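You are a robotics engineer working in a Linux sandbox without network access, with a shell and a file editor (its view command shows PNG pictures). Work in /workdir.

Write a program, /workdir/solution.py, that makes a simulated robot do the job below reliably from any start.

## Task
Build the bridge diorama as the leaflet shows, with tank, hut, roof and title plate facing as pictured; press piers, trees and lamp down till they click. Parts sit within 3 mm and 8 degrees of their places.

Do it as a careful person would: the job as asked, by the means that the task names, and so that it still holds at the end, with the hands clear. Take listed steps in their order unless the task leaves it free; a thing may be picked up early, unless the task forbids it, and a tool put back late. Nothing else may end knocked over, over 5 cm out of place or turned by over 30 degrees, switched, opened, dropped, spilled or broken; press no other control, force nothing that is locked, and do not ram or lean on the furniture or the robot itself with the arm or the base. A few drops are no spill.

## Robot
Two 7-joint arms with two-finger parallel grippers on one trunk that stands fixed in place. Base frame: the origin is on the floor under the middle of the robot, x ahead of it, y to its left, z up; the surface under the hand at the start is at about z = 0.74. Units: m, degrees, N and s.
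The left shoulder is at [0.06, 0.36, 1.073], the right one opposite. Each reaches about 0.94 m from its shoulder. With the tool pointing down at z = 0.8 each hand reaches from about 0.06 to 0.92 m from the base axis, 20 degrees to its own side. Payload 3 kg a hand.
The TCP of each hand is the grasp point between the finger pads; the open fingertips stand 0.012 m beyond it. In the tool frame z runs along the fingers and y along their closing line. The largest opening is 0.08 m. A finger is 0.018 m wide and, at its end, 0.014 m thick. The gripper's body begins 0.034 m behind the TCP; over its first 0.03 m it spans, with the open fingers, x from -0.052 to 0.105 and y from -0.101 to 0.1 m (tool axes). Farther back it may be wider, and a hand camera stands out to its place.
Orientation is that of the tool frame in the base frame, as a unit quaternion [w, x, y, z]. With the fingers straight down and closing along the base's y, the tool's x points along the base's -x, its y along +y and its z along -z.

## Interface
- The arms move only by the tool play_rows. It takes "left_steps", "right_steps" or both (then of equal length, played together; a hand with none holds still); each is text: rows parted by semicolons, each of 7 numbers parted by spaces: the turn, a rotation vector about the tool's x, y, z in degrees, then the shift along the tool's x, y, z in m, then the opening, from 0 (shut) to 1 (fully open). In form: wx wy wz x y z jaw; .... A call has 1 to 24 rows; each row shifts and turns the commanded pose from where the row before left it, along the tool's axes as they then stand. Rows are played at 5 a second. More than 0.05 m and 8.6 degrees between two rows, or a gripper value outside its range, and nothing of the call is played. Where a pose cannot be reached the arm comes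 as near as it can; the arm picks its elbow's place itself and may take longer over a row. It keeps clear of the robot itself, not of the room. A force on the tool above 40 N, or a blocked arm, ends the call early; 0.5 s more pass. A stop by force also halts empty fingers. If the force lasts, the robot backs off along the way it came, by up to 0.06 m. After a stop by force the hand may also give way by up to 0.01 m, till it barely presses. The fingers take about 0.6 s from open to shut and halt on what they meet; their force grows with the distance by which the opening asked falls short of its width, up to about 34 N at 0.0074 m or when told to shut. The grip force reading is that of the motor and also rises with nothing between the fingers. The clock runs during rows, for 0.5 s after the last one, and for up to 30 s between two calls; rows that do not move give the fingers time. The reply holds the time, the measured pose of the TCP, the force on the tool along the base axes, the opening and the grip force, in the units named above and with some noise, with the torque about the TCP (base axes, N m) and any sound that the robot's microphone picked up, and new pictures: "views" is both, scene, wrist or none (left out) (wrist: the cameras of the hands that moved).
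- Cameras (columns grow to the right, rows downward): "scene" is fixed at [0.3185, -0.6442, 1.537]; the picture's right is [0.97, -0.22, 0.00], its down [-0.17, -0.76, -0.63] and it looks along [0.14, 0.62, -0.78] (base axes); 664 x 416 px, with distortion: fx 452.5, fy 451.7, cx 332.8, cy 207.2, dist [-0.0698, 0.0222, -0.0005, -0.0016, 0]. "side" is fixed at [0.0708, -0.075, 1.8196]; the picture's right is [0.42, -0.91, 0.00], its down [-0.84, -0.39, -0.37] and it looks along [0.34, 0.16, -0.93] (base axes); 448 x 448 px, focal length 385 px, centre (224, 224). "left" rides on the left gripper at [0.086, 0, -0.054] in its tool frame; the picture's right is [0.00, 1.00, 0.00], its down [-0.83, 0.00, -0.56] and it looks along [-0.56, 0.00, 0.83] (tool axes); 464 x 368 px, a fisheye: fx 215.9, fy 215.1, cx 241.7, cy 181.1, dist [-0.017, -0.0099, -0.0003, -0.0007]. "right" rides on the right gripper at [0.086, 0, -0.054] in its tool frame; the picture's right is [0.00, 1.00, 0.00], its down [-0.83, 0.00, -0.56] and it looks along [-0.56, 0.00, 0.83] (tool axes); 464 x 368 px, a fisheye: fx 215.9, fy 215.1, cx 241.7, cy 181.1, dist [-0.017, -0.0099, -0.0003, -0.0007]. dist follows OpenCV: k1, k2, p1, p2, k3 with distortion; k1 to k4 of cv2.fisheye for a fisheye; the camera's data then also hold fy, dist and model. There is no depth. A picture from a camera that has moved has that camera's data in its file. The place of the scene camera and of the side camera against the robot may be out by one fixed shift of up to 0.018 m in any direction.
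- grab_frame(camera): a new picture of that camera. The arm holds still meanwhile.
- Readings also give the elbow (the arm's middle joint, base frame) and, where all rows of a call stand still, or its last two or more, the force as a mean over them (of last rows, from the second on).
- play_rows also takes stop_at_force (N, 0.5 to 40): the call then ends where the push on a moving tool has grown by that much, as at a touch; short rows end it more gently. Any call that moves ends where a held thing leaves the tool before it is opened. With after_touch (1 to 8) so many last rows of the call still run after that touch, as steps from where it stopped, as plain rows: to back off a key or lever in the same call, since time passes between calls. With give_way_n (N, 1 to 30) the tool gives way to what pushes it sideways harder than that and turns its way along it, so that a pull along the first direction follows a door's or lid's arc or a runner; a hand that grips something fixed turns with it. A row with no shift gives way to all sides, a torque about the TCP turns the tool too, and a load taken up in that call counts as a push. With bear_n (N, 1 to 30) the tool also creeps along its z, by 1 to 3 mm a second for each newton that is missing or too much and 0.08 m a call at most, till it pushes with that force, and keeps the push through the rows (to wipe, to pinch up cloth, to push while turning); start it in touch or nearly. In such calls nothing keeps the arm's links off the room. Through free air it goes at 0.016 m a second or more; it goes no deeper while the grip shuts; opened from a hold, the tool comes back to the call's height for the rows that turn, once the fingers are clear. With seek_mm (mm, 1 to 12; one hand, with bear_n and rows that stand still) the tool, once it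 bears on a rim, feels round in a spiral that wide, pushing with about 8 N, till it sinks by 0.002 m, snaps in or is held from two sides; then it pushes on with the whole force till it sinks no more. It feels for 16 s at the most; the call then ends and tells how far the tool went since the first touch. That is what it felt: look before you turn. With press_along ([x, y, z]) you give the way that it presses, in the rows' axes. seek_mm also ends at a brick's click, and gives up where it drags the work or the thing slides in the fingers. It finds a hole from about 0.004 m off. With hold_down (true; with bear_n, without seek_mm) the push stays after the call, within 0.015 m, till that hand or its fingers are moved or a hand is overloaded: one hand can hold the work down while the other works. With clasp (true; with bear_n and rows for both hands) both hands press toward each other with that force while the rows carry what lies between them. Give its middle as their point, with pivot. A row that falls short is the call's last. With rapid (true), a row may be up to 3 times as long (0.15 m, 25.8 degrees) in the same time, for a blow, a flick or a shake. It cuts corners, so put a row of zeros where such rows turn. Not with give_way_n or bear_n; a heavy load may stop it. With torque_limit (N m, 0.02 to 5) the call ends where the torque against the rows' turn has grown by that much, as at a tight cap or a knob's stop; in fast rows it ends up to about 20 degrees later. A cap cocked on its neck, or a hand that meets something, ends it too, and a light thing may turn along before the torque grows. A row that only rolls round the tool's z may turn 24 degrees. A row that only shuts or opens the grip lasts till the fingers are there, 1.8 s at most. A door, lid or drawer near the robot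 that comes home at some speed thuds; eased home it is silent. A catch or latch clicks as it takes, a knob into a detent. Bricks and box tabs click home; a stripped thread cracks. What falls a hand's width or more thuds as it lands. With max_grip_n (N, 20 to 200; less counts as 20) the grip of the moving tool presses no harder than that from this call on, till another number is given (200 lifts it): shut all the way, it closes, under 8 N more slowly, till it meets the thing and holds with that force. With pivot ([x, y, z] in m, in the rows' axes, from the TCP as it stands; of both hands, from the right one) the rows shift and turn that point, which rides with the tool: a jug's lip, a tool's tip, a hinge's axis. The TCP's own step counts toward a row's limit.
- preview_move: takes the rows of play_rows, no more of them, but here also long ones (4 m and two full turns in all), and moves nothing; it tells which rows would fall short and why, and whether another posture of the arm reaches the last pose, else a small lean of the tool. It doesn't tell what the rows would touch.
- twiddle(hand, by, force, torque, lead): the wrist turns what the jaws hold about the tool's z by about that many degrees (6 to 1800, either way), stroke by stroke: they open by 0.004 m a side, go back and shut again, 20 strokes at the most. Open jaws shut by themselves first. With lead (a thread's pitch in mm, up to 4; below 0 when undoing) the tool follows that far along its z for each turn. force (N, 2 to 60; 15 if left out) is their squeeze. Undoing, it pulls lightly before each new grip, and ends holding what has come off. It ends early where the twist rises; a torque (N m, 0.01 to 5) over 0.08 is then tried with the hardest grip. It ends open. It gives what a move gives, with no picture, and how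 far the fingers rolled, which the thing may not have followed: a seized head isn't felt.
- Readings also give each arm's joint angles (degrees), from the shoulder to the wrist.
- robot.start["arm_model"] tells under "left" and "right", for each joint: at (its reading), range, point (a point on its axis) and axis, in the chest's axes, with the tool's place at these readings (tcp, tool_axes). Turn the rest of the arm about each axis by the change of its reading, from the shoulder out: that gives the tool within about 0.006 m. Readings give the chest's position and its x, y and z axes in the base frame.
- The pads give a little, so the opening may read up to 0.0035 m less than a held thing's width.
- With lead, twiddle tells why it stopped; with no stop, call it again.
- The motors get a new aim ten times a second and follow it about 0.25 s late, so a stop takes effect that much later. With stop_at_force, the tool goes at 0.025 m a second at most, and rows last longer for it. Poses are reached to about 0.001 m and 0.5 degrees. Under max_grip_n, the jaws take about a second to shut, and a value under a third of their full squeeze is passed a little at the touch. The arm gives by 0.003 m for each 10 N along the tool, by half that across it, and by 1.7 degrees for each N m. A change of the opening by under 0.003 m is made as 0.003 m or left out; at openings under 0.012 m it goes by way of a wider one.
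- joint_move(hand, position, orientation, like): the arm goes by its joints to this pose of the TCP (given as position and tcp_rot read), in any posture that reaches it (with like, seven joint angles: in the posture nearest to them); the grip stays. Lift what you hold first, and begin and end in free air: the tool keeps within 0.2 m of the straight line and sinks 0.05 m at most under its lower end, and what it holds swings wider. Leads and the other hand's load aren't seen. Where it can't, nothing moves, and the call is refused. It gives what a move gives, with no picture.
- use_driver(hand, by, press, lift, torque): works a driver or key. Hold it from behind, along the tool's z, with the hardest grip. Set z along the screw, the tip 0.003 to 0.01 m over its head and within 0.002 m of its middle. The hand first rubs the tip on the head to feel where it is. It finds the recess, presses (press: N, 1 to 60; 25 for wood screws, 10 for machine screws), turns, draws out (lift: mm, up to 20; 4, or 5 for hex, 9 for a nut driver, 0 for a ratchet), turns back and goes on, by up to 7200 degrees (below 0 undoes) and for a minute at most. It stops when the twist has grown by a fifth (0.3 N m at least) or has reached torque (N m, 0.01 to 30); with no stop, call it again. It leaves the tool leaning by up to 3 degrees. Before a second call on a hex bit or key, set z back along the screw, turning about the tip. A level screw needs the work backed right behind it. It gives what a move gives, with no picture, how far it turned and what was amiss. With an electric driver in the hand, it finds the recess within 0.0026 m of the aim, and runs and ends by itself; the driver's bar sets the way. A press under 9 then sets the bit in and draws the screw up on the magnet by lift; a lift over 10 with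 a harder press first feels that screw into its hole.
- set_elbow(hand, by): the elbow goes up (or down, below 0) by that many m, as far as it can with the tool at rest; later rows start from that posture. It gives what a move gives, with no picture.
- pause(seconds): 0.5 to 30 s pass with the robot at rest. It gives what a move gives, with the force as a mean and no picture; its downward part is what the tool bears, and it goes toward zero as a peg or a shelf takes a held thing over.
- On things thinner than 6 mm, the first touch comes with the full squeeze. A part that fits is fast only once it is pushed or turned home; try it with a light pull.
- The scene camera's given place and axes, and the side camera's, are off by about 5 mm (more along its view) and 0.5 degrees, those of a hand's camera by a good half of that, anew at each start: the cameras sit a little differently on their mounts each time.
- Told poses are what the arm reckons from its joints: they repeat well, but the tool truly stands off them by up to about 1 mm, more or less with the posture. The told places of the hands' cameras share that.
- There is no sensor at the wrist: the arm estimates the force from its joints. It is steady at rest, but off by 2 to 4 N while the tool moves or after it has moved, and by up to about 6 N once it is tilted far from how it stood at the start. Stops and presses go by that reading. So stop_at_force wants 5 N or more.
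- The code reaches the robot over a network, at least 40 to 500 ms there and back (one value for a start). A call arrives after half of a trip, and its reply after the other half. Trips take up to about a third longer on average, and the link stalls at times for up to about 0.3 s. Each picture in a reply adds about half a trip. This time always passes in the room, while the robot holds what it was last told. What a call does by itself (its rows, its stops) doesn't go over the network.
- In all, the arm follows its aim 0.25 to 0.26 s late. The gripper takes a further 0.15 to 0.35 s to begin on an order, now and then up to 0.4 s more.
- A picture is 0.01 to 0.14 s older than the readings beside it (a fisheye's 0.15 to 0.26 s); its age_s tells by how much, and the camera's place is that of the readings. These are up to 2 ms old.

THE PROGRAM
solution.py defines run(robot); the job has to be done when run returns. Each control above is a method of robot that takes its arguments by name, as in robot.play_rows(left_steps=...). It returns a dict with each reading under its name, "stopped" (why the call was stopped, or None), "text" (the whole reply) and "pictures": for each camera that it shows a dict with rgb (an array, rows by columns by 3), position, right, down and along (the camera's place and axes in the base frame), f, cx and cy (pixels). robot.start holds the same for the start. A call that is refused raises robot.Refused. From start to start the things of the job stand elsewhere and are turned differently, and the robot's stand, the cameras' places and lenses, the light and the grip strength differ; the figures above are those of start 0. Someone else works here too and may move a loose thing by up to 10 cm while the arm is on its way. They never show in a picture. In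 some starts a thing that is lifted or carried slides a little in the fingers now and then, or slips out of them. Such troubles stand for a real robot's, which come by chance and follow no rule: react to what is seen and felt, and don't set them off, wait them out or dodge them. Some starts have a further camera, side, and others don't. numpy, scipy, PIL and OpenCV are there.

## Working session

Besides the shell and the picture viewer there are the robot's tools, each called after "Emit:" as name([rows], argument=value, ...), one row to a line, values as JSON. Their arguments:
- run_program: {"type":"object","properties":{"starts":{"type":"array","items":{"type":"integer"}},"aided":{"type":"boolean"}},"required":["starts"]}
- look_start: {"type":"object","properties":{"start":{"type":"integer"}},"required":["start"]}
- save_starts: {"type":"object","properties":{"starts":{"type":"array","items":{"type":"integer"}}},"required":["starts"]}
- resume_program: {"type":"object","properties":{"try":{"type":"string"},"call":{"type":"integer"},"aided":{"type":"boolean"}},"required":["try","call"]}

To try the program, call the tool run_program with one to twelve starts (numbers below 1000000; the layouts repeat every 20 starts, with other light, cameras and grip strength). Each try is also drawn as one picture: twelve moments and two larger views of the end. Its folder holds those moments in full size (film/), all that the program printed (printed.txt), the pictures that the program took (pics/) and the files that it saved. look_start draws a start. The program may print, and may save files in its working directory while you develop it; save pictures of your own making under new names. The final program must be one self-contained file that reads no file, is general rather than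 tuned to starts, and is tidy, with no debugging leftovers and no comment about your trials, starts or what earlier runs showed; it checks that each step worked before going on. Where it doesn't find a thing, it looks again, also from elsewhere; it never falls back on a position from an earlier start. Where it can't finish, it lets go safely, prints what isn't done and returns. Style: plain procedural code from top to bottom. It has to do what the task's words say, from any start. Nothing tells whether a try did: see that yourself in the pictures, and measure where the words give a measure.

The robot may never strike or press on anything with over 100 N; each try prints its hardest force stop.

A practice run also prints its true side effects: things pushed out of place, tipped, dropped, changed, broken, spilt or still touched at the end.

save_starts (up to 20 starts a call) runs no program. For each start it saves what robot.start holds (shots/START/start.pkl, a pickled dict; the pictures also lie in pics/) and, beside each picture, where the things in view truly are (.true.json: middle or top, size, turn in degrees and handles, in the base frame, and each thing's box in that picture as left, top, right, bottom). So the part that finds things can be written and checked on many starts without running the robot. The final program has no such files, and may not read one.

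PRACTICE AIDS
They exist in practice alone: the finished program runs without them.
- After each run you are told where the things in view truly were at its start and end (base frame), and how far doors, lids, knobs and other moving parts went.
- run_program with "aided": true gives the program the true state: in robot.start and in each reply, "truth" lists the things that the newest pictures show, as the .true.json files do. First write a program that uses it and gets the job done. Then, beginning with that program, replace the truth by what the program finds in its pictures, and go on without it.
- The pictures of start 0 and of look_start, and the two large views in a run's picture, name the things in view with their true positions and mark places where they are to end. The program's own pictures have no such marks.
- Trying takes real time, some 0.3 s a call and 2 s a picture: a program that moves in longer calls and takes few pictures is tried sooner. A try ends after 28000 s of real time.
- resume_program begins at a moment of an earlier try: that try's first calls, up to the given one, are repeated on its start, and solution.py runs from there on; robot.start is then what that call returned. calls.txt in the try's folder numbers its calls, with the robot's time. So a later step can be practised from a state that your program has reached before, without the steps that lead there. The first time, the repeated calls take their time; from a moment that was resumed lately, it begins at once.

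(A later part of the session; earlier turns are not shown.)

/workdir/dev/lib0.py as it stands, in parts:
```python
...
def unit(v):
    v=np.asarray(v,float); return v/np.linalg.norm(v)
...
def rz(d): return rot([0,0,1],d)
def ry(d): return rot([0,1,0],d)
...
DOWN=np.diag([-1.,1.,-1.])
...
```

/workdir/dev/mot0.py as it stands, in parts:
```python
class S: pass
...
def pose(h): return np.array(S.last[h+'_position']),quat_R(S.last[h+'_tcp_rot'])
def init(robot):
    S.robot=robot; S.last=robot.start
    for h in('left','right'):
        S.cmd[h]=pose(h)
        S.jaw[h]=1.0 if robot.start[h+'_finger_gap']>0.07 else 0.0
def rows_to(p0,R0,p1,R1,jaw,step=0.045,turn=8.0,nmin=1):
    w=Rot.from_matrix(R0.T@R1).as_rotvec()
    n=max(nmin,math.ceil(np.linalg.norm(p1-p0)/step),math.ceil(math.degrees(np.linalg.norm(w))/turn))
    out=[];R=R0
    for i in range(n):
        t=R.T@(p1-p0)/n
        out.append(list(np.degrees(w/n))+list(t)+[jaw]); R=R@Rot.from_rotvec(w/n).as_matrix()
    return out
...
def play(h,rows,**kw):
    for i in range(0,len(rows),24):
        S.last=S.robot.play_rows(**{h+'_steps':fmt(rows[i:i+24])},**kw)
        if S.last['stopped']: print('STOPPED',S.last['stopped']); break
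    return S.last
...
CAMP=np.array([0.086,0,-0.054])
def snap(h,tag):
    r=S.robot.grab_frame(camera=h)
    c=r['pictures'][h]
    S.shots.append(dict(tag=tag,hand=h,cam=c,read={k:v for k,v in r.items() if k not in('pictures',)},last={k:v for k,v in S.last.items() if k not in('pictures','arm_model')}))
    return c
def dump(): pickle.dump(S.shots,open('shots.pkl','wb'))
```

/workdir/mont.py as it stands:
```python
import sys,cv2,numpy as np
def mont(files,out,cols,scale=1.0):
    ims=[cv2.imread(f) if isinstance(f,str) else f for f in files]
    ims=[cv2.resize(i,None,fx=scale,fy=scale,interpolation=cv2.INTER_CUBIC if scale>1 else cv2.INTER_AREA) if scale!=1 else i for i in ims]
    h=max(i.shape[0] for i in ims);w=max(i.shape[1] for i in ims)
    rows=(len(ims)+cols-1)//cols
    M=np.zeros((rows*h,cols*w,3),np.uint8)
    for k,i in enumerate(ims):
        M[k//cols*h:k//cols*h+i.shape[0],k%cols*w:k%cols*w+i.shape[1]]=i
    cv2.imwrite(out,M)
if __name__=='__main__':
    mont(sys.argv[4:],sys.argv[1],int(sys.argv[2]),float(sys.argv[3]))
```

View /workdir/tmp/a.png

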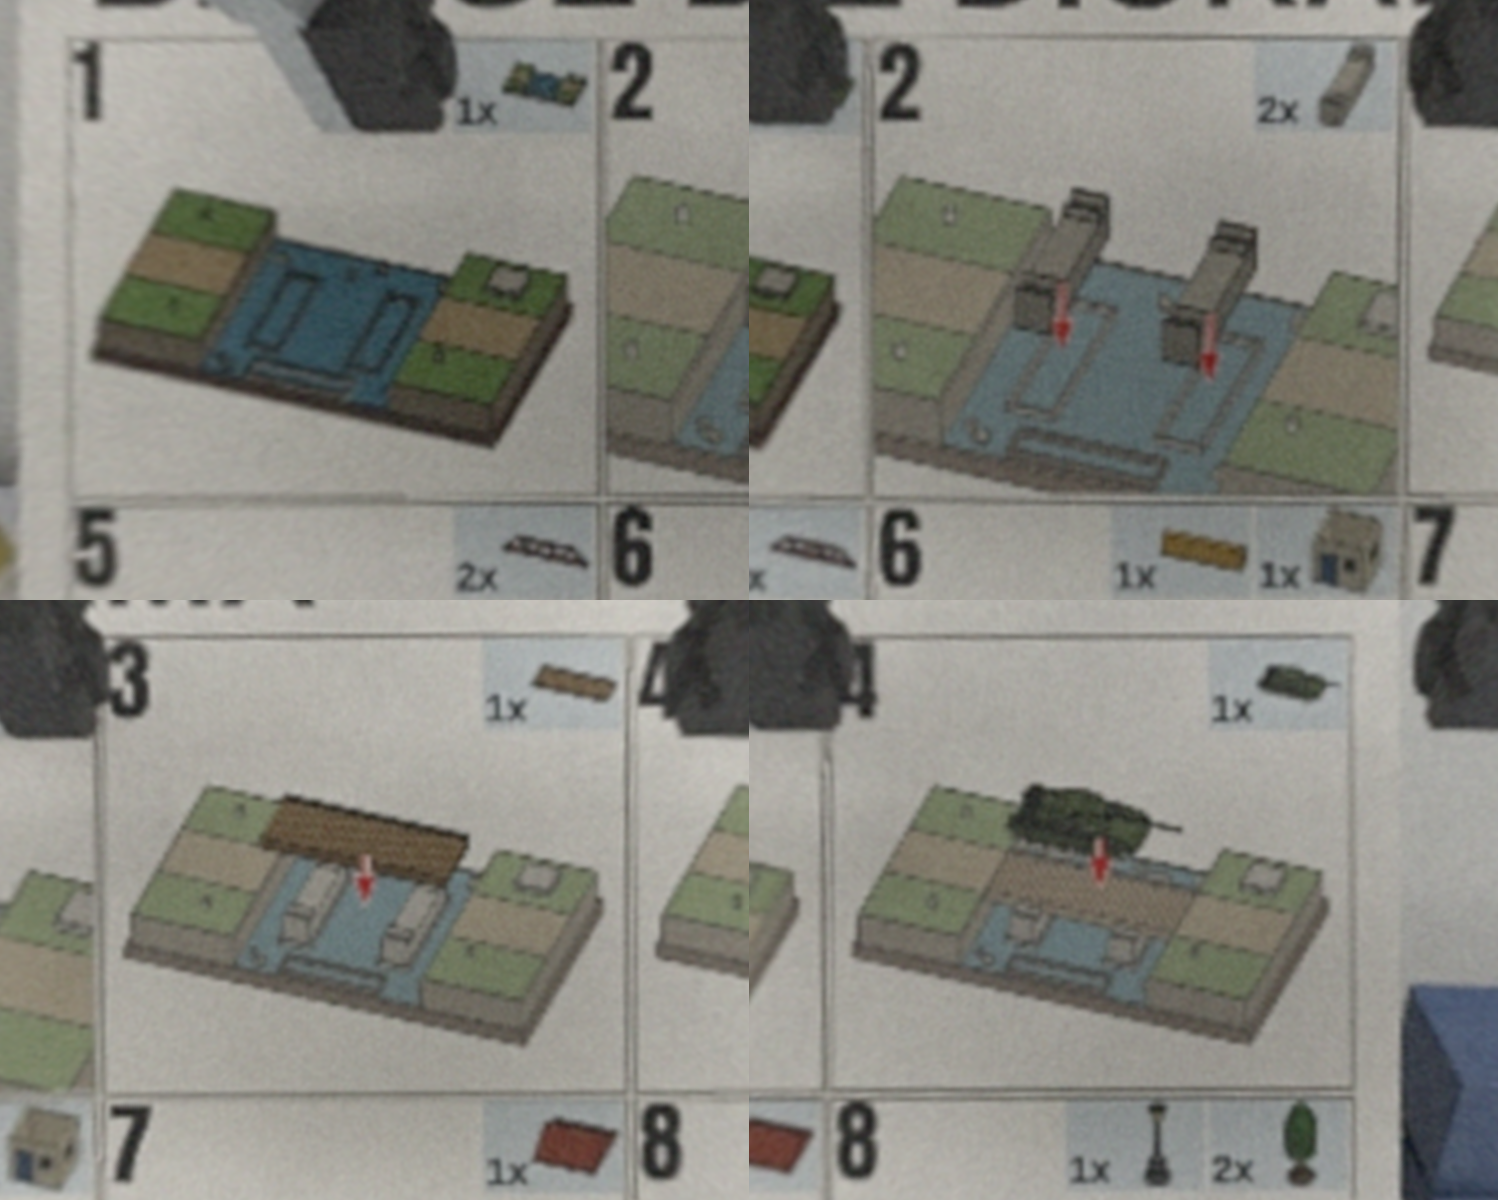

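View /workdir/tmp/b.png

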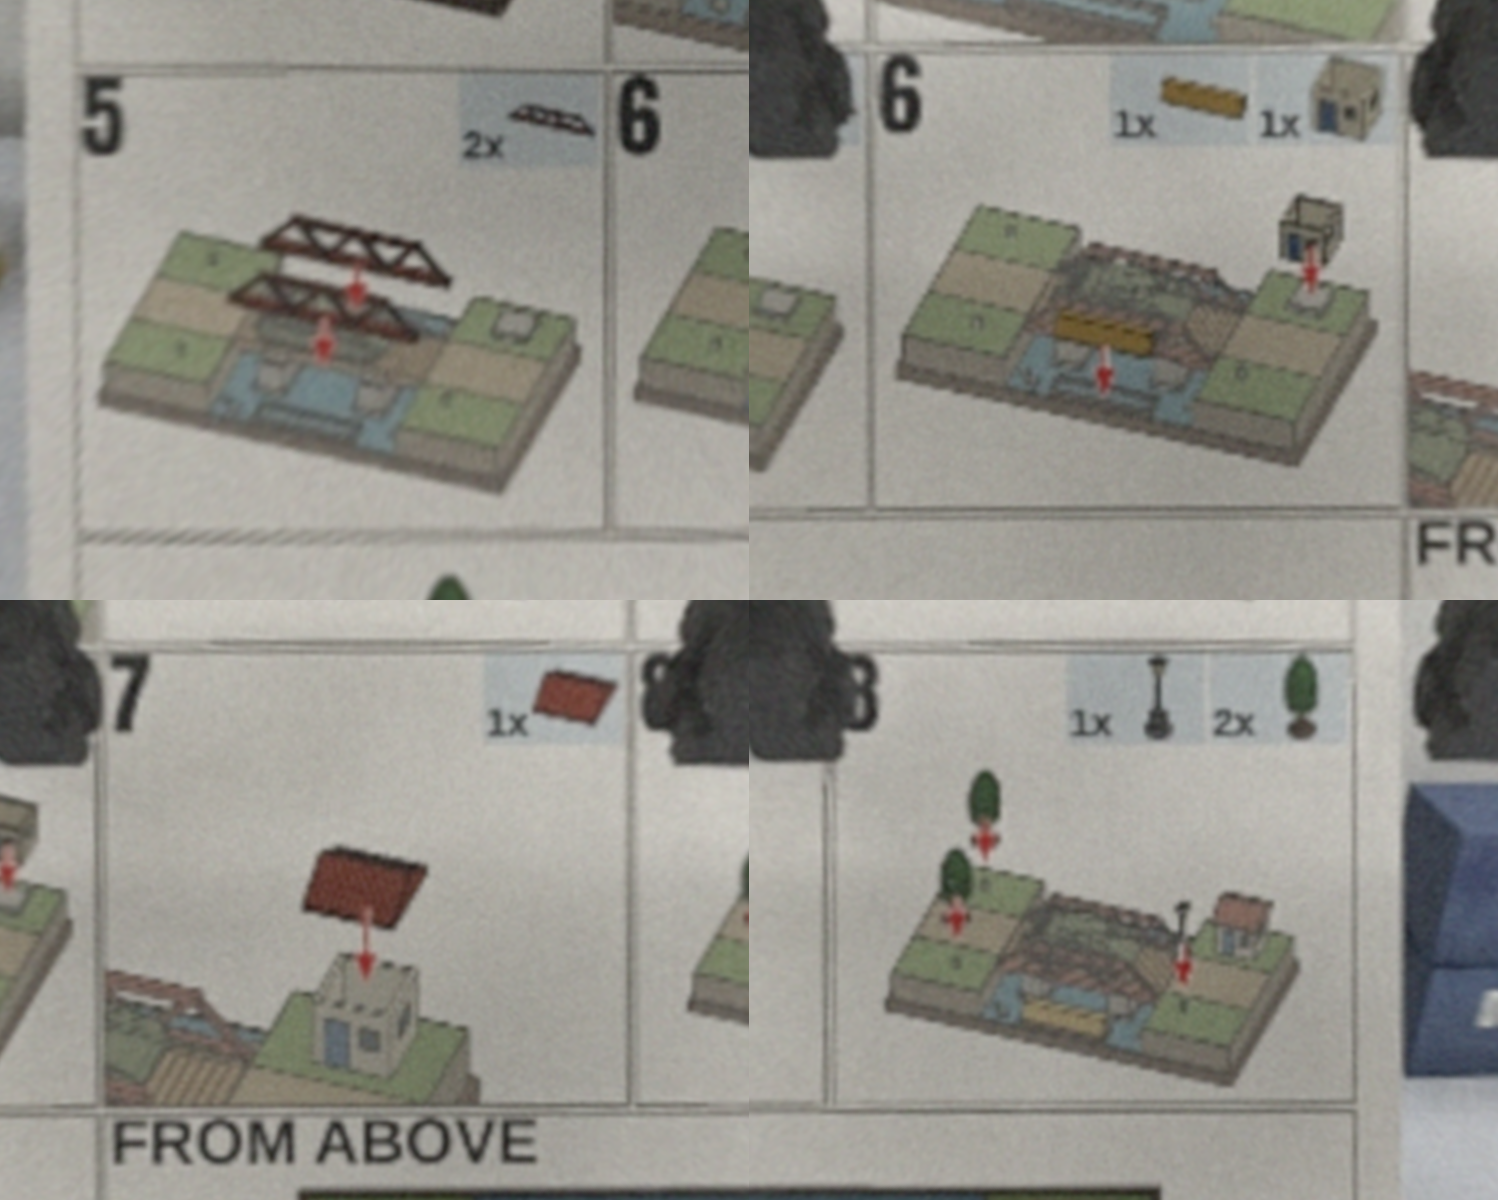

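View /workdir/tmp/c.png

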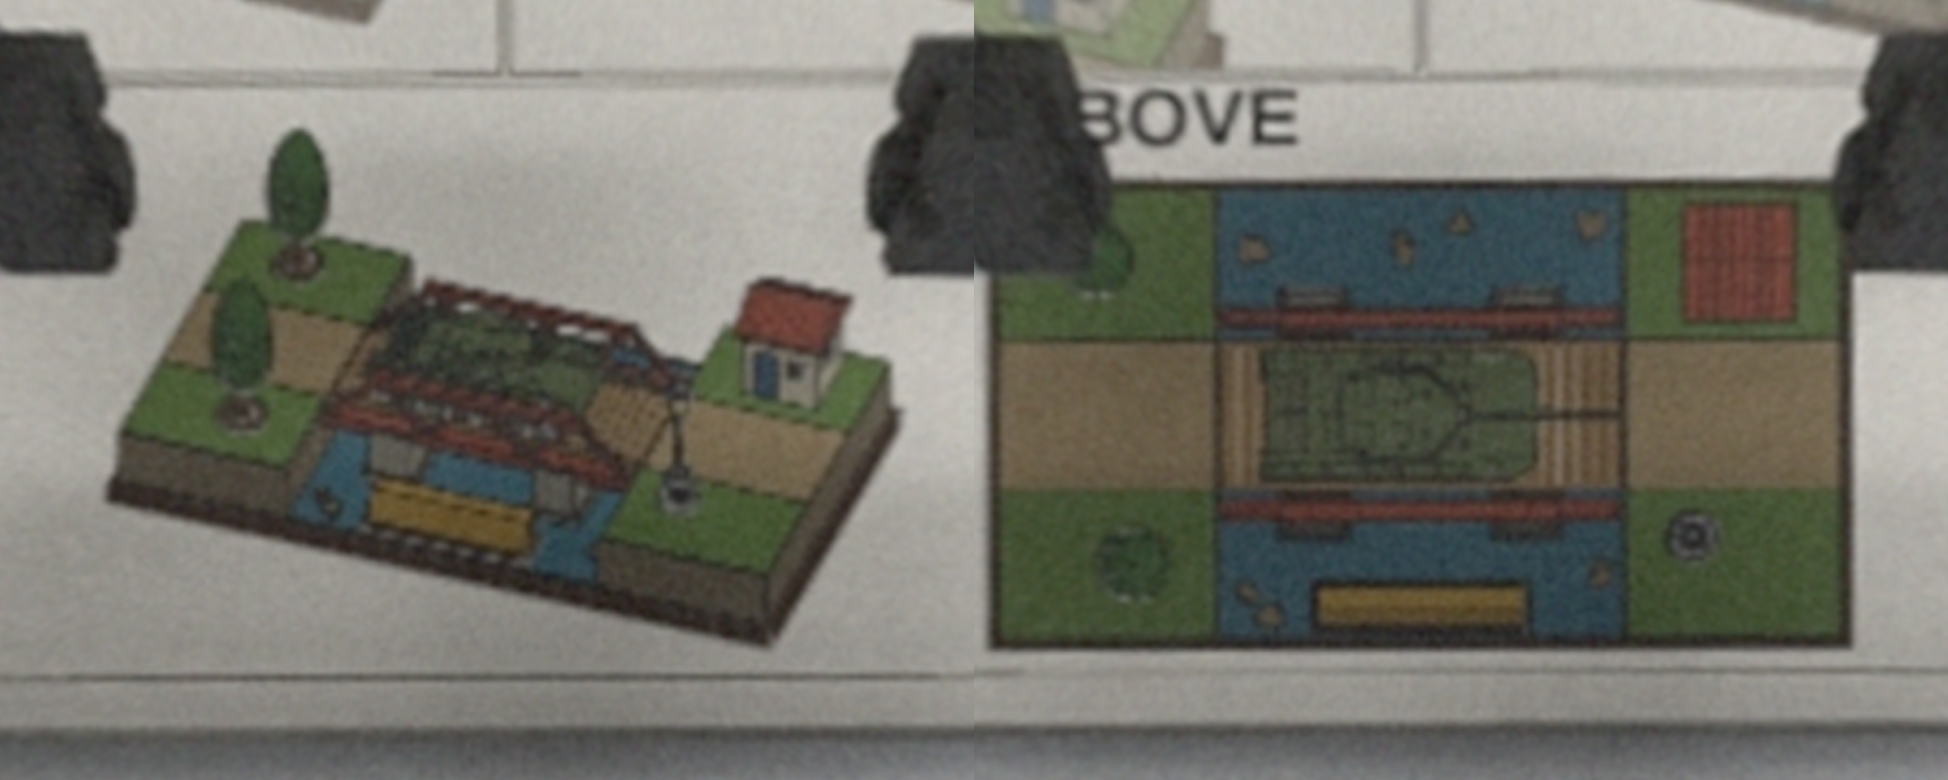

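View /workdir/tmp/d.png

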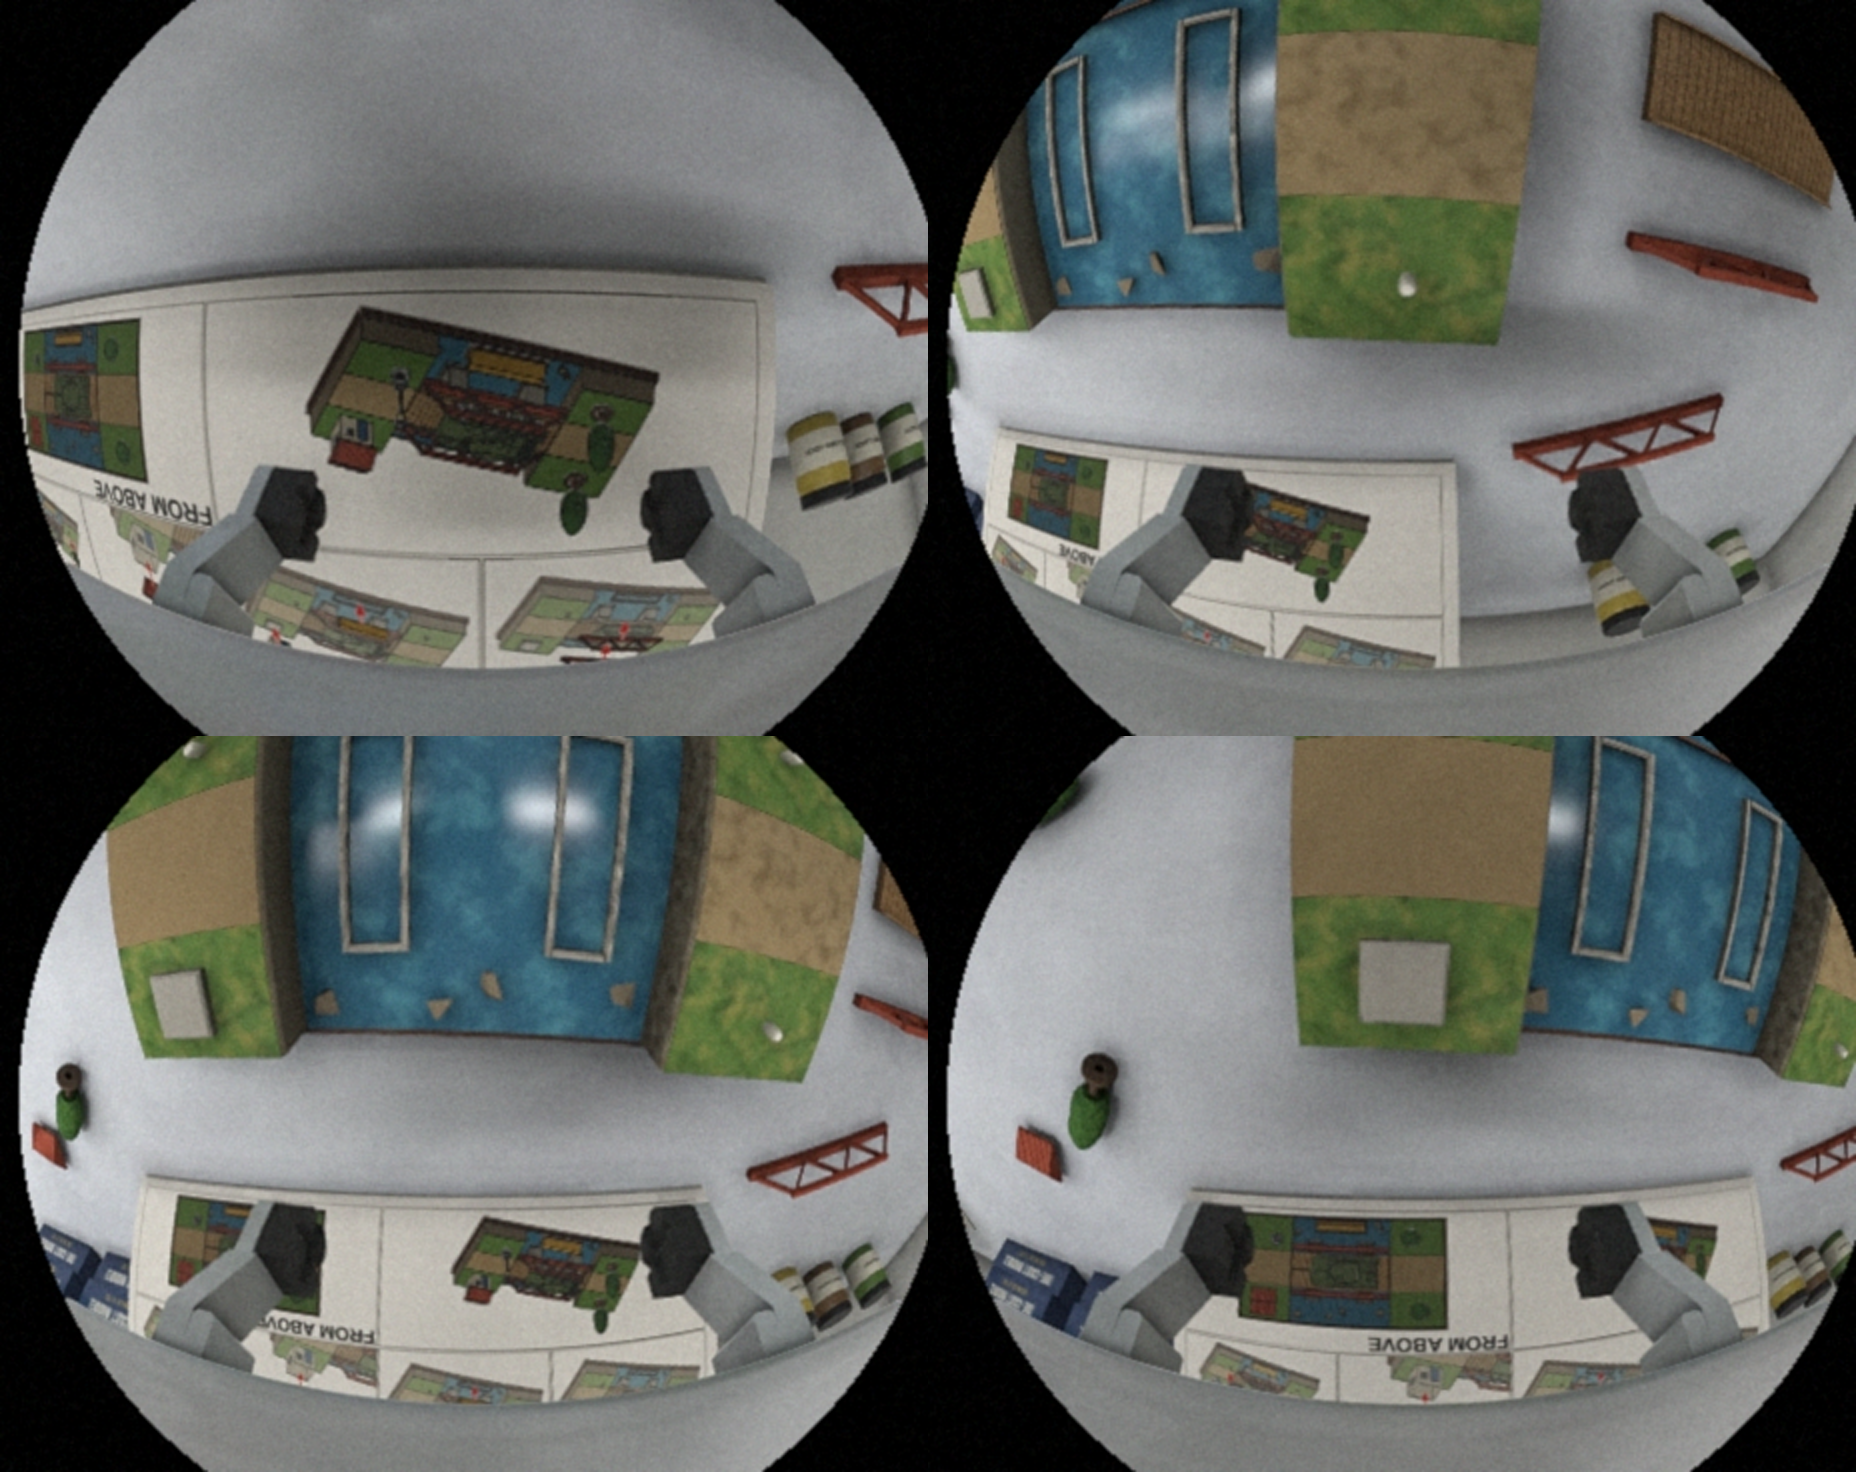

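```bash
cd /workdir
cat > dev/kin0.py <<'E'
def axis_R(a,t):
    x,y,z=a; c,s=math.cos(t),math.sin(t); C=1-c
    return np.array([[c+x*x*C,x*y*C-z*s,x*z*C+y*s],[y*x*C+z*s,c+y*y*C,y*z*C-x*s],[z*x*C-y*s,z*y*C+x*s,c+z*z*C]])
def log_R(R):
    v=np.array([R[2,1]-R[1,2],R[0,2]-R[2,0],R[1,0]-R[0,1]])/2; s=np.linalg.norm(v); c=(np.trace(R)-1)/2
    if s<1e-6: return v if c>0 else Rot.from_matrix(R).as_rotvec()
    return v/s*math.atan2(s,c)
ARM={}
def load_arms(start):
    for h in('left','right'):
        m=start['arm_model'][h]; o=np.array(start['chest position'])
        u,_,v=np.linalg.svd(np.array(m['tool_axes']).T)
        ARM[h]=dict(at=np.radians(m['at']),lim=np.radians(m['range']),pt=np.array(m['point'])+o,ax=np.array([unit(a) for a in m['axis']]),tcp=np.array(m['tcp'])+o,R=u@v)
def fk(h,q):
    A=ARM[h]; R=np.eye(3); t=np.zeros(3); pts=np.zeros((7,3)); axs=np.zeros((7,3))
    for i in range(7):
        pts[i]=R@A['pt'][i]+t; axs[i]=R@A['ax'][i]
        R=R@axis_R(A['ax'][i],q[i]-A['at'][i]); t=pts[i]-R@A['pt'][i]
    return R@A['tcp']+t,R@A['R'],pts,axs
def ik(h,p,R,q,iters=30):
    q=np.array(q,float); lim=ARM[h]['lim']
    for _ in range(iters):
        p0,R0,pts,axs=fk(h,q)
        e=np.r_[p-p0,0.3*log_R(R@R0.T)]
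        if np.linalg.norm(e)<3e-4: return q,True
        J=np.vstack([np.cross(axs,p0-pts).T,0.3*axs.T])
        d=J.T@np.linalg.solve(J@J.T+1e-4*np.eye(6),e)
        d*=min(1,0.4/np.abs(d).max())
        q=np.clip(q+d,lim[:,0]+0.03,lim[:,1]-0.03)
    return q,False
E
cat > dev/ex2.py <<'E'
def tool(yaw,pitch): return rz(yaw)@ry(-pitch)@DOWN   # pitch>0: camera side down
def yp(h):
    R=pose(h)[1]; return S.yp[h]
S.yp={'left':(0,0),'right':(0,0)}
def go(h,p,yaw,pitch,zsafe=None):
    p0,R0=pose(h); y0,t0=S.yp[h]; p=np.array(p,float)
    way=[(p0,y0,t0)]
    if zsafe:
        way+=[(np.r_[p0[:2],max(zsafe,p0[2])],y0,t0),(np.r_[p[:2],max(zsafe,p[2])],yaw,pitch)]
    way.append((p,yaw,pitch))
    rows=[];pp,RR=p0,R0
    for (a,ya,ta),(b,yb,tb) in zip(way,way[1:]):
        n=math.ceil(max(np.linalg.norm(b-a)/0.045,math.hypot(yb-ya,tb-ta)/7.5))
        for i in range(1,n+1):
            s=i/n; pn=a+(b-a)*s; Rn=tool(ya+(yb-ya)*s,ta+(tb-ta)*s)
            rows+=rows_to(pp,RR,pn,Rn,S.jaw[h],step=0.05,turn=8.5); pp,RR=pn,Rn
    rows+=[[0]*6+[S.jaw[h]]]*2
    r=play(h,rows); S.yp[h]=(yaw,pitch)
    p1,R1=pose(h)
    print(h,np.round(p,3),yaw,pitch,'err',np.round((p1-p)*1000,1),np.round(np.degrees(log_R(RR.T@R1)),1),r[h+'_joint angles'])
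def view(h,tgt,yaw,pitch,dist,off,tag,zsafe=0.88):
    R=tool(yaw,pitch); a=math.radians(off)
    d=R@np.array([-math.sin(a),0,math.cos(a)])
    p=np.array(tgt)-d*dist-R@CAMP
    go(h,p,yaw,pitch,zsafe); snap(h,tag)
def run(robot):
    init(robot)
    go('right',[0.45,-0.4,1.05],0,0)
    h='left'; B=np.array([0.466,0.149,0.76]); Rb=rz(-93)
    for yaw,pitch,dist,off,x,y in [(0,0,0.26,12,0,0),(0,0,0.15,12,0.1,0),(0,0,0.15,12,-0.1,0),(0,0,0.14,10,0,-0.02),(0,25,0.2,15,0.06,0),(0,25,0.2,15,-0.06,0),(0,42,0.16,20,0,-0.05),(0,45,0.14,20,0.11,0),(0,45,0.14,20,-0.11,0),
        (-90,0,0.24,12,0,0),(-90,20,0.17,12,0.08,0),(-90,0,0.14,10,-0.08,0),(-90,35,0.15,20,-0.04,0),(-170,0,0.22,12,0,0),(-170,10,0.15,15,0.06,-0.02),(-170,10,0.15,15,-0.06,-0.02),(70,0,0.22,12,0,0),(70,25,0.16,15,-0.06,0),(70,30,0.15,15,0.04,-0.03)]:
        view(h,B+Rb@[x,y,0],yaw,pitch,dist,off,'base',0.92)
    for tag,t,vs in [('pier',[0.346,0.399,0.75],[(0,0,0.11,3),(12,25,0.12,15),(-78,25,0.12,15),(-168,25,0.12,15),(80,25,0.12,15)]),
                     ('pier2',[0.31,0.524,0.75],[(-30,0,0.1,0),(-30,30,0.11,20),(-150,30,0.11,20)]),
                     ('deck',[0.441,0.447,0.745],[(0,0,0.14,3),(0,25,0.13,15),(-94,30,0.15,15),(-170,20,0.13,15)]),
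                     ('truss',[0.524,0.446,0.757],[(0,0,0.13,0),(0,35,0.13,20),(-92,30,0.15,15),(-50,30,0.14,15),(-170,25,0.13,15)])]:
        for v in vs: view(h,t,*v,tag)
    go('left',[0.45,0.45,1.05],0,0,0.95)
    h='right'
    for tag,t,vs in [('hut',[0.282,0.052,0.757],[(0,0,0.11,0),(28,25,0.11,15),(-62,25,0.11,15),(-152,25,0.11,15),(-110,25,0.11,15),(60,25,0.11,15)]),
                     ('lamp',[0.342,-0.098,0.748],[(-16,0,0.095,0),(-16,30,0.1,20),(-106,0,0.095,0),(-196,25,0.11,20),(60,25,0.1,20)]),
                     ('tree',[0.406,-0.165,0.753],[(0,0,0.1,0),(-90,30,0.12,20),(-180,25,0.11,20),(70,30,0.12,20)]),
                     ('tank',[0.354,-0.264,0.757],[(-11,0,0.13,0),(-11,30,0.14,20),(-101,0,0.12,0),(-101,35,0.12,20),(-191,30,0.14,20),(70,35,0.12,20)]),
                     ('plate',[0.355,-0.346,0.749],[(-61,0,0.1,0),(-61,30,0.11,20),(29,30,0.12,20),(-151,30,0.12,20),(-220,25,0.11,20),(85,25,0.11,20)]),
                     ('roof',[0.645,-0.266,0.751],[(0,0,0.1,0),(-22,35,0.1,25),(-112,35,0.1,25),(30,35,0.1,25)])]:
        for v in vs: view(h,t,*v,tag)
    dump()
E
cat dev/lib0.py dev/kin0.py dev/mot0.py dev/ex2.py > solution.py
```

```text
(no output)
```

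Emit:
run_program(starts=[0])

```text
start 0: the program ran to its end; ended at 255 s after 154 calls; force stops 0; side effects: none; picture: runs/004_start0/film.png
truly, at the start (base frame, m): diorama base middle [0.466, 0.149, 0.765], turned -93.0 degrees; bridge truss middle [0.638, 0.405, 0.757], turned -76.0 degrees; bridge truss middle [0.524, 0.446, 0.757], turned -92.0 degrees; bridge deck middle [0.441, 0.447, 0.745], turned -94.0 degrees; guard hut middle [0.282, 0.052, 0.757], turned -152.0 degrees; hut roof middle [0.645, -0.266, 0.751], turned -112.0 degrees; title plate middle [0.355, -0.346, 0.749], turned -151.0 degrees; forest green model middle [0.354, -0.264, 0.757], turned 169.0 degrees; bridge pier middle [0.346, 0.399, 0.75], turned -168.0 degrees; model tree middle [0.596, -0.17, 0.753], turned 140.0 degrees; bridge pier middle [0.31, 0.524, 0.75], turned 150.0 degrees; model tree middle [0.406, -0.165, 0.753], turned -90.0 degrees; model street lamp middle [0.342, -0.098, 0.748], turned 74.0 degrees; diorama leaflet middle [0.762, 0.089, 0.873], turned -90.0 degrees; blue retail carton middle [0.856, -0.253, 0.815], turned -92.0 degrees; yellow flock jar middle [0.836, 0.47, 0.776], turned -74.0 degrees
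truly, at the end (base frame, m): diorama base middle [0.466, 0.149, 0.765], turned -93.0 degrees; bridge truss middle [0.638, 0.405, 0.757], turned -76.0 degrees; bridge truss middle [0.524, 0.446, 0.757], turned -92.0 degrees; bridge deck middle [0.441, 0.447, 0.745], turned -94.0 degrees; guard hut middle [0.282, 0.052, 0.757], turned -152.0 degrees; hut roof middle [0.645, -0.266, 0.751], turned -112.0 degrees; title plate middle [0.355, -0.346, 0.749], turned -151.0 degrees; forest green model middle [0.354, -0.264, 0.757], turned 169.0 degrees; bridge pier middle [0.346, 0.399, 0.75], turned -168.0 degrees; model tree middle [0.596, -0.17, 0.753], turned 140.0 degrees; bridge pier middle [0.31, 0.524, 0.75], turned 150.0 degrees; model tree middle [0.406, -0.165, 0.753], turned -90.0 degrees; model street lamp middle [0.342, -0.098, 0.748], turned 74.0 degrees; green gift box lid flap middle [0.436, -0.603, 0.741], turned to 0.0 degrees (shut 90.0, open 0.0); blue retail carton middle [0.856, -0.253, 0.815], turned -92.0 degrees; blue retail carton middle [0.856, -0.25, 0.765], turned -88.0 degrees
truly, parts that move: green gift box lid flap turns from 90 (shut) to 0 (open) degrees: 0 at the start, 0 to 0 on the way, 0 at the end; green gift box lid turns from 90 (shut) to 0 (open) degrees: 0 at the start, 0 to 0 on the way, 0 at the end; green gift box right lid wing turns from 90 (shut) to 0 (open) degrees: 0 at the start, 0 to 0 on the way, 0 at the end; green gift box left lid wing turns from 90 (shut) to 0 (open) degrees: 0 at the start, 0 to 0 on the way, 0 at the end
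492 -0.165  0.799] 0 0 err [ 0.8 -0.8  0.7] [ 0.1 -0.3 -0.1] [107.5, 82.5, -78.7, 134.3, 92.5, 76.4, -26.4]
right [ 0.406 -0.175  0.826] -90 30 err [-0.1  0.8 -0.2] [ 0.2  0.1 -0.2] [126.0, 80.7, -77.8, 140.2, 62.5, 70.5, 85.7]
right [ 0.383 -0.165  0.818] -180 25 err [ 9.8 -5.2 62.6] [-16.2  -2.1 -33.7] [114.6, 98.8, -94.1, 132.4, 69.9, 113.8, 118.5]
right [ 0.409 -0.156  0.826] 70 30 err [-14.2 -21.8   0.6] [ 58.   -0.9 102.4] [139.6, 80.0, -71.9, 153.4, 81.6, 48.9, 44.2]
right [ 0.438 -0.28   0.833] -11 0 err [ 0.5 -0.8 -0.2] [ 0.1 -0.  -0.1] [108.9, 79.0, -83.7, 150.7, 90.0, 77.4, -30.3]
right [ 0.348 -0.263  0.843] -11 30 err [ 0.5  0.8 -0.3] [ 0.1  0.1 -0.3] [138.2, 47.9, -71.7, 168.5, 122.7, 17.9, -37.7]
right [ 0.338 -0.348  0.823] -101 0 err [-0.5  0.2 -0.3] [0.1 0.2 0. ] [-37.9, 17.9, 49.6, 149.3, 143.7, -23.0, -34.6]
right [ 0.353 -0.267  0.831] -101 35 err [-13.9 -69.4  49.5] [-0.1 29.6  0.3] [-38.5, 9.0, 53.8, 146.3, 157.0, -32.7, -43.8]
right [ 0.36  -0.265  0.843] -191 30 err [-20.1 -71.   37.5] [-28.3  18.7 -85.8] [-27.2, 8.0, 42.3, 145.8, 159.1, -32.7, -45.8]
right [ 0.355 -0.261  0.831] 70 35 err [ -2.9 -52.5  58.8] [ 26.5 -18.7  71.5] [21.8, -23.0, -15.1, 173.8, 153.8, 15.6, -133.4]
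right [ 0.397 -0.421  0.795] -61 0 err [ 17.4 123.   33. ] [-39.2 -10.  -28.4] [37.0, 2.9, -27.0, 160.6, 146.9, 25.4, -103.0]
right [ 0.363 -0.361  0.816] -61 30 err [-0.  -0.   0.5] [ 0.  -0.1 -0. ] [112.1, 48.9, -61.1, 166.8, 87.1, 14.8, 28.1]
right [ 0.363 -0.341  0.822] 29 30 err [  2.7 -16.2  57.1] [37.7  0.1 65.3] [134.3, 61.9, -80.4, 173.8, 88.8, 31.5, 13.0]
right [ 0.347 -0.351  0.822] -151 30 err [ 7.4 -4.  54.9] [-33.7   0.4 -57.8] [77.0, 24.9, -53.5, 142.5, 163.9, -32.8, -56.9]
right [ 0.337 -0.331  0.814] -220 25 err [ 16.2 -24.1  61.9] [ -62.    -1.3 -119.9] [76.2, 24.7, -53.2, 142.4, 164.5, -32.7, -56.9]
right [ 0.357 -0.323  0.814] 85 25 err [ -6.8 -25.8  57.4] [26.8  3.4 47.5] [163.5, 18.0, -143.1, 173.6, 110.6, 10.6, -119.2]
right [ 0.731 -0.266  0.797] 0 0 err [-380.8  -83.    74.6] [ -1.9 -24.7 -32.5] [163.3, 18.3, -143.3, 173.9, 109.2, 11.4, -119.3]
right [ 0.659 -0.272  0.806] -22 35 err [-307.4  -77.5   64.4] [-21.4  10.2 -47.1] [164.7, 17.2, -143.9, 173.7, 104.0, 9.7, -111.2]
right [ 0.639 -0.28   0.806] -112 35 err [-287.5  -69.5   71.6] [-56.5  -0.1 -87.7] [136.6, 24.9, -108.4, 167.6, 152.8, 4.8, -113.5]
right [ 0.658 -0.259  0.806] 30 35 err [-205.5   -9.3  -10.9] [-13.    3.4 -17.6] [144.8, -22.6, -133.4, 146.0, 121.0, 8.0, -165.6]
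```

```bash
cd /workdir; cut -c1-200 runs/004_start0/printed.txt | head -50
```

```text
right [ 0.45 -0.4   1.05] 0 0 err [-0.7 -0.3 -0.5] [0. 0. 0.] [0.8, -26.2, -6.4, 148.5, -3.3, 57.6, -3.2]
left [0.498 0.149 0.96 ] 0 0 err [-0.1 -0.8 -0.1] [0. 0. 0.] [10.4, -1.4, 15.4, 138.2, 0.5, 43.1, 25.4]
left [0.516 0.049 0.853] 0 0 err [-0.1 -0.2 -0. ] [0. 0. 0.] [17.8, 21.4, 16.0, 126.9, -10.7, 32.8, 41.7]
left [0.526 0.249 0.853] 0 0 err [ 0.3  0.8 -0.5] [0. 0. 0.] [3.6, 11.9, 9.2, 141.6, -4.2, 26.7, 16.3]
left [0.508 0.15  0.844] 0 0 err [ 0.1 -0.   0.1] [0. 0. 0.] [10.8, 15.3, 13.4, 138.5, -7.8, 26.8, 30.7]
left [0.435 0.089 0.901] 0 25 err [-1.   0.1 -0.2] [ 0.2  0.  -0. ] [11.1, 0.9, 21.1, 150.8, -63.3, 14.6, 92.2]
left [0.441 0.209 0.901] 0 25 err [ 0.7 -0.   0.5] [-0.1 -0.1  0. ] [-2.3, -5.6, 14.9, 159.6, -72.8, 4.4, 84.7]
left [0.375 0.152 0.853] 0 42 err [-0.2 -0.6  0.6] [-0.1 -0.3 -0.1] [-64.0, -31.6, 124.6, 171.8, 27.0, -30.7, 43.4]
left [0.432 0.039 0.842] 0 45 err [-0.3  0.  -0.9] [0.1 0.1 0.1] [-68.5, -42.9, 131.6, 149.3, 42.4, -18.7, 33.2]
left [0.444 0.259 0.842] 0 45 err [ -0.1 -30.4  78.7] [-0.   0.2 -0.1] [-63.6, -18.9, 97.0, 173.8, 15.1, -33.3, 24.7]
left [0.466 0.113 0.941] -90 0 err [-15.3  77.4 -13.7] [-16.1 -27.3 -59.1] [-6.2, -4.0, 13.1, 159.4, -71.9, -12.4, 52.2]
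left [0.462 0.06  0.883] -90 20 err [ 0.2 -0.  -0.4] [ 0.2  0.2 -0.1] [75.3, 11.9, -38.3, 140.1, 54.1, 28.6, -99.5]
left [0.47  0.167 0.844] -90 0 err [-0.2  0.1 -0.6] [ 0.  -0.2  0.2] [67.8, 13.5, -39.4, 145.8, 20.9, 25.0, -80.1]
left [0.468 0.21  0.851] -90 35 err [-0.2 -0.1  0.7] [-0.1  0.2  0. ] [119.0, -24.3, -108.1, 151.7, 38.0, 18.7, -117.9]
left [0.426 0.142 0.921] -170 0 err [-0.1 -0.5  0.3] [-0.1 -0.2  0. ] [85.4, -9.9, -56.3, 150.3, -13.7, 36.0, -129.3]
left [0.413 0.085 0.858] -170 10 err [ 0.3  0.8 -0.4] [-0.2  0.4 -0.1] [91.2, 15.4, -52.8, 141.6, 31.6, 39.8, -157.6]
left [0.419 0.205 0.858] -170 10 err [ 0.6 -0.5  0.3] [ 0.2 -0.2 -0. ] [95.9, 8.2, -71.4, 151.1, 22.5, 37.2, -165.1]
left [0.48  0.187 0.921] 70 0 err [-1.   0.5 -0.3] [ 0.1 -0.1 -0.2] [46.9, -1.8, -24.6, 145.9, -1.4, 35.7, 93.7]
left [0.468 0.207 0.87 ] 70 25 err [ 0.4 -0.5 -0.2] [0.1 0.2 0.2] [-69.0, -35.2, 103.2, 147.3, 19.5, 32.1, 87.5]
left [0.432 0.106 0.862] 70 30 err [ 0.  -0.1  0.3] [ 0.3  0.1 -0.1] [-60.3, -43.8, 107.4, 139.1, 22.0, 43.3, 98.9]
left [0.426 0.399 0.806] 0 0 err [-0.2  0.7  0.6] [-0.2  0.2 -0.2] [-37.8, 9.4, 26.6, 160.2, -21.2, 12.4, 9.4]
left [0.369 0.404 0.829] 12 25 err [0.1 0.1 0.3] [ 0.2 -0.2 -0. ] [96.0, 25.1, -79.9, 164.6, 136.0, 16.0, -100.9]
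left [0.351 0.376 0.829] -78 25 err [12.1 15.8 49.2] [-22.3   0.3 -47.4] [164.0, 18.1, -158.3, 173.8, 93.3, 14.4, -109.9]
left [0.323 0.394 0.829] -168 25 err [-0.1  0.4 -0. ] [-0.2 -0.1  0.2] [116.3, 3.5, -123.3, 163.2, 7.2, 44.0, -182.0]
left [0.35  0.422 0.829] 80 25 err [-12.1 -14.5  50.4] [5.770e+01 1.000e-01 1.234e+02] [100.9, 59.2, -106.3, 173.7, 90.1, 78.2, -135.5]
left [0.384 0.481 0.796] -30 0 err [   4.9 -109.     9.3] [ -3.3 -11.4  86. ] [96.2, 59.2, -79.7, 161.7, 99.5, 63.3, -183.8]
left [0.325 0.515 0.817] -30 30 err [0.4 0.9 0.2] [-0.2  0.1  0.3] [60.7, 37.2, -87.2, 167.6, 103.1, 60.9, -146.9]
left [0.295 0.515 0.817] -150 30 err [ 0.8 -0.5 -0.1] [-0.1 -0.   0.1] [38.4, 15.4, -66.2, 156.0, 18.1, 50.1, -196.6]
left [0.52  0.447 0.831] 0 0 err [-0.1  1.  -0.1] [-0.1  0.  -0.1] [30.3, 18.0, -37.3, 142.5, 25.9, 25.2, -29.3]
left [0.458 0.447 0.832] 0 25 err [-0.3 -0.2 -0.1] [0.2 0.  0.1] [42.5, 14.2, -43.8, 149.8, 119.7, 10.7, -116.5]
left [0.441 0.452 0.847] -94 30 err [-0.3 -0.5 -0.5] [-0.2  0.1 -0.4] [28.9, 12.2, -49.7, 146.1, 48.3, 52.1, -154.2]
left [0.417 0.443 0.83 ] -170 20 err [0.3 0.9 0.3] [ 0.1 -0.   0.2] [35.6, 11.9, -46.2, 148.2, 11.5, 44.2, -191.4]
left [0.61  0.446 0.833] 0 0 err [-1.   0.1  0.9] [-0.1 -0.1  0. ] [44.9, 39.1, -53.2, 122.8, 48.4, 42.3, -40.8]
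left [0.519 0.446 0.837] 0 35 err [-0.1  0.  -0.2] [ 0.   0.1 -0.4] [47.4, 22.2, -50.1, 142.9, 133.4, 19.5, -125.4]
left [0.524 0.451 0.859] -92 30 err [ 0.2 -0.1  0.5] [-0.  -0.1  0.4] [30.4, 23.5, -50.0, 131.5, 54.6, 61.3, -151.1]
left [0.526 0.444 0.852] -50 30 err [-0.2  0.1 -0.2] [ 0.2  0.2 -0.1] [38.8, 18.1, -52.0, 142.1, 79.4, 40.4, -129.7]
left [0.507 0.443 0.844] -170 25 err [-0.1 -0.1  0.4] [ 0.2  0.4 -0. ] [34.7, 26.9, -45.2, 127.0, 20.7, 60.9, -195.9]
left [0.45 0.45 1.05] 0 0 err [1.3 0.1 0. ] [0.2 0.2 0. ] [5.6, -25.2, -17.8, 146.6, -8.7, 58.1, -6.0]
right [0.368 0.052 0.813] 0 0 err [0.6 0.5 0.2] [0. 0. 0.] [29.6, 23.6, 21.4, 133.3, -19.5, 25.9, 67.0]
right [0.309 0.066 0.829] 28 25 err [-0.2 -0.1  0.1] [0.  0.1 0. ] [42.8, 17.8, 11.5, 139.2, -88.5, 13.7, 110.8]
right [0.296 0.025 0.829] -62 25 err [ 0.6 -0.2  0.1] [-0.  -0.   0.2] [132.9, 42.1, -64.3, 135.2, 26.5, 45.9, 109.7]
right [0.255 0.038 0.829] -152 25 err [25.9 -7.5 51.2] [-24.8   0.2 -52.9] [140.9, 65.4, -82.5, 126.2, 50.4, 81.0, 118.8]
right [0.272 0.024 0.829] -110 25 err [ 9.8  6.3 51.1] [ -7.    0.  -14.8] [140.9, 65.4, -82.5, 126.2, 50.3, 80.9, 118.8]
right [0.297 0.078 0.829] 60 25 err [-14.7 -50.5   0. ] [ 6.190e+01 -1.000e-01  1.328e+02] [138.9, 63.9, -74.4, 127.8, 51.4, 71.1, 114.6]
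right [ 0.425 -0.122  0.789] -16 0 err [ 0.1  0.7 -0.1] [ 0.1  0.2 -0.3] [89.4, 29.2, -47.0, 143.7, 54.8, 26.0, 10.1]
right [ 0.366 -0.105  0.809] -16 30 err [-0.1 -0.7  0.1] [-0.1 -0.3 -0. ] [118.8, 35.2, -52.8, 159.5, 38.9, -4.7, 49.1]
right [ 0.318 -0.181  0.789] -106 0 err [ 0.2  0.4 -0.2] [0.3 0.  0. ] [128.6, 42.4, -71.2, 160.7, 86.6, 40.0, 83.7]
right [ 0.32  -0.092  0.813] -196 25 err [ -1.8 -61.7  66.3] [-18.1  15.8 -60.9] [142.7, 91.7, -93.1, 156.1, 81.1, 96.2, 118.9]
right [ 0.357 -0.072  0.806] 60 25 err [ 23.5 -57.7  14.8] [ 18.5 -17.8  50.5] [147.4, 78.4, -64.8, 159.0, 143.2, 40.5, -35.9]
right [ 0.492 -0.165  0.799] 0 0 err [ 0.8 -0.8  0.7] [ 0.1 -0.3 -0.1] [107.5, 82.5, -78.7, 134.3, 92.5, 76.4, -26.4]
```

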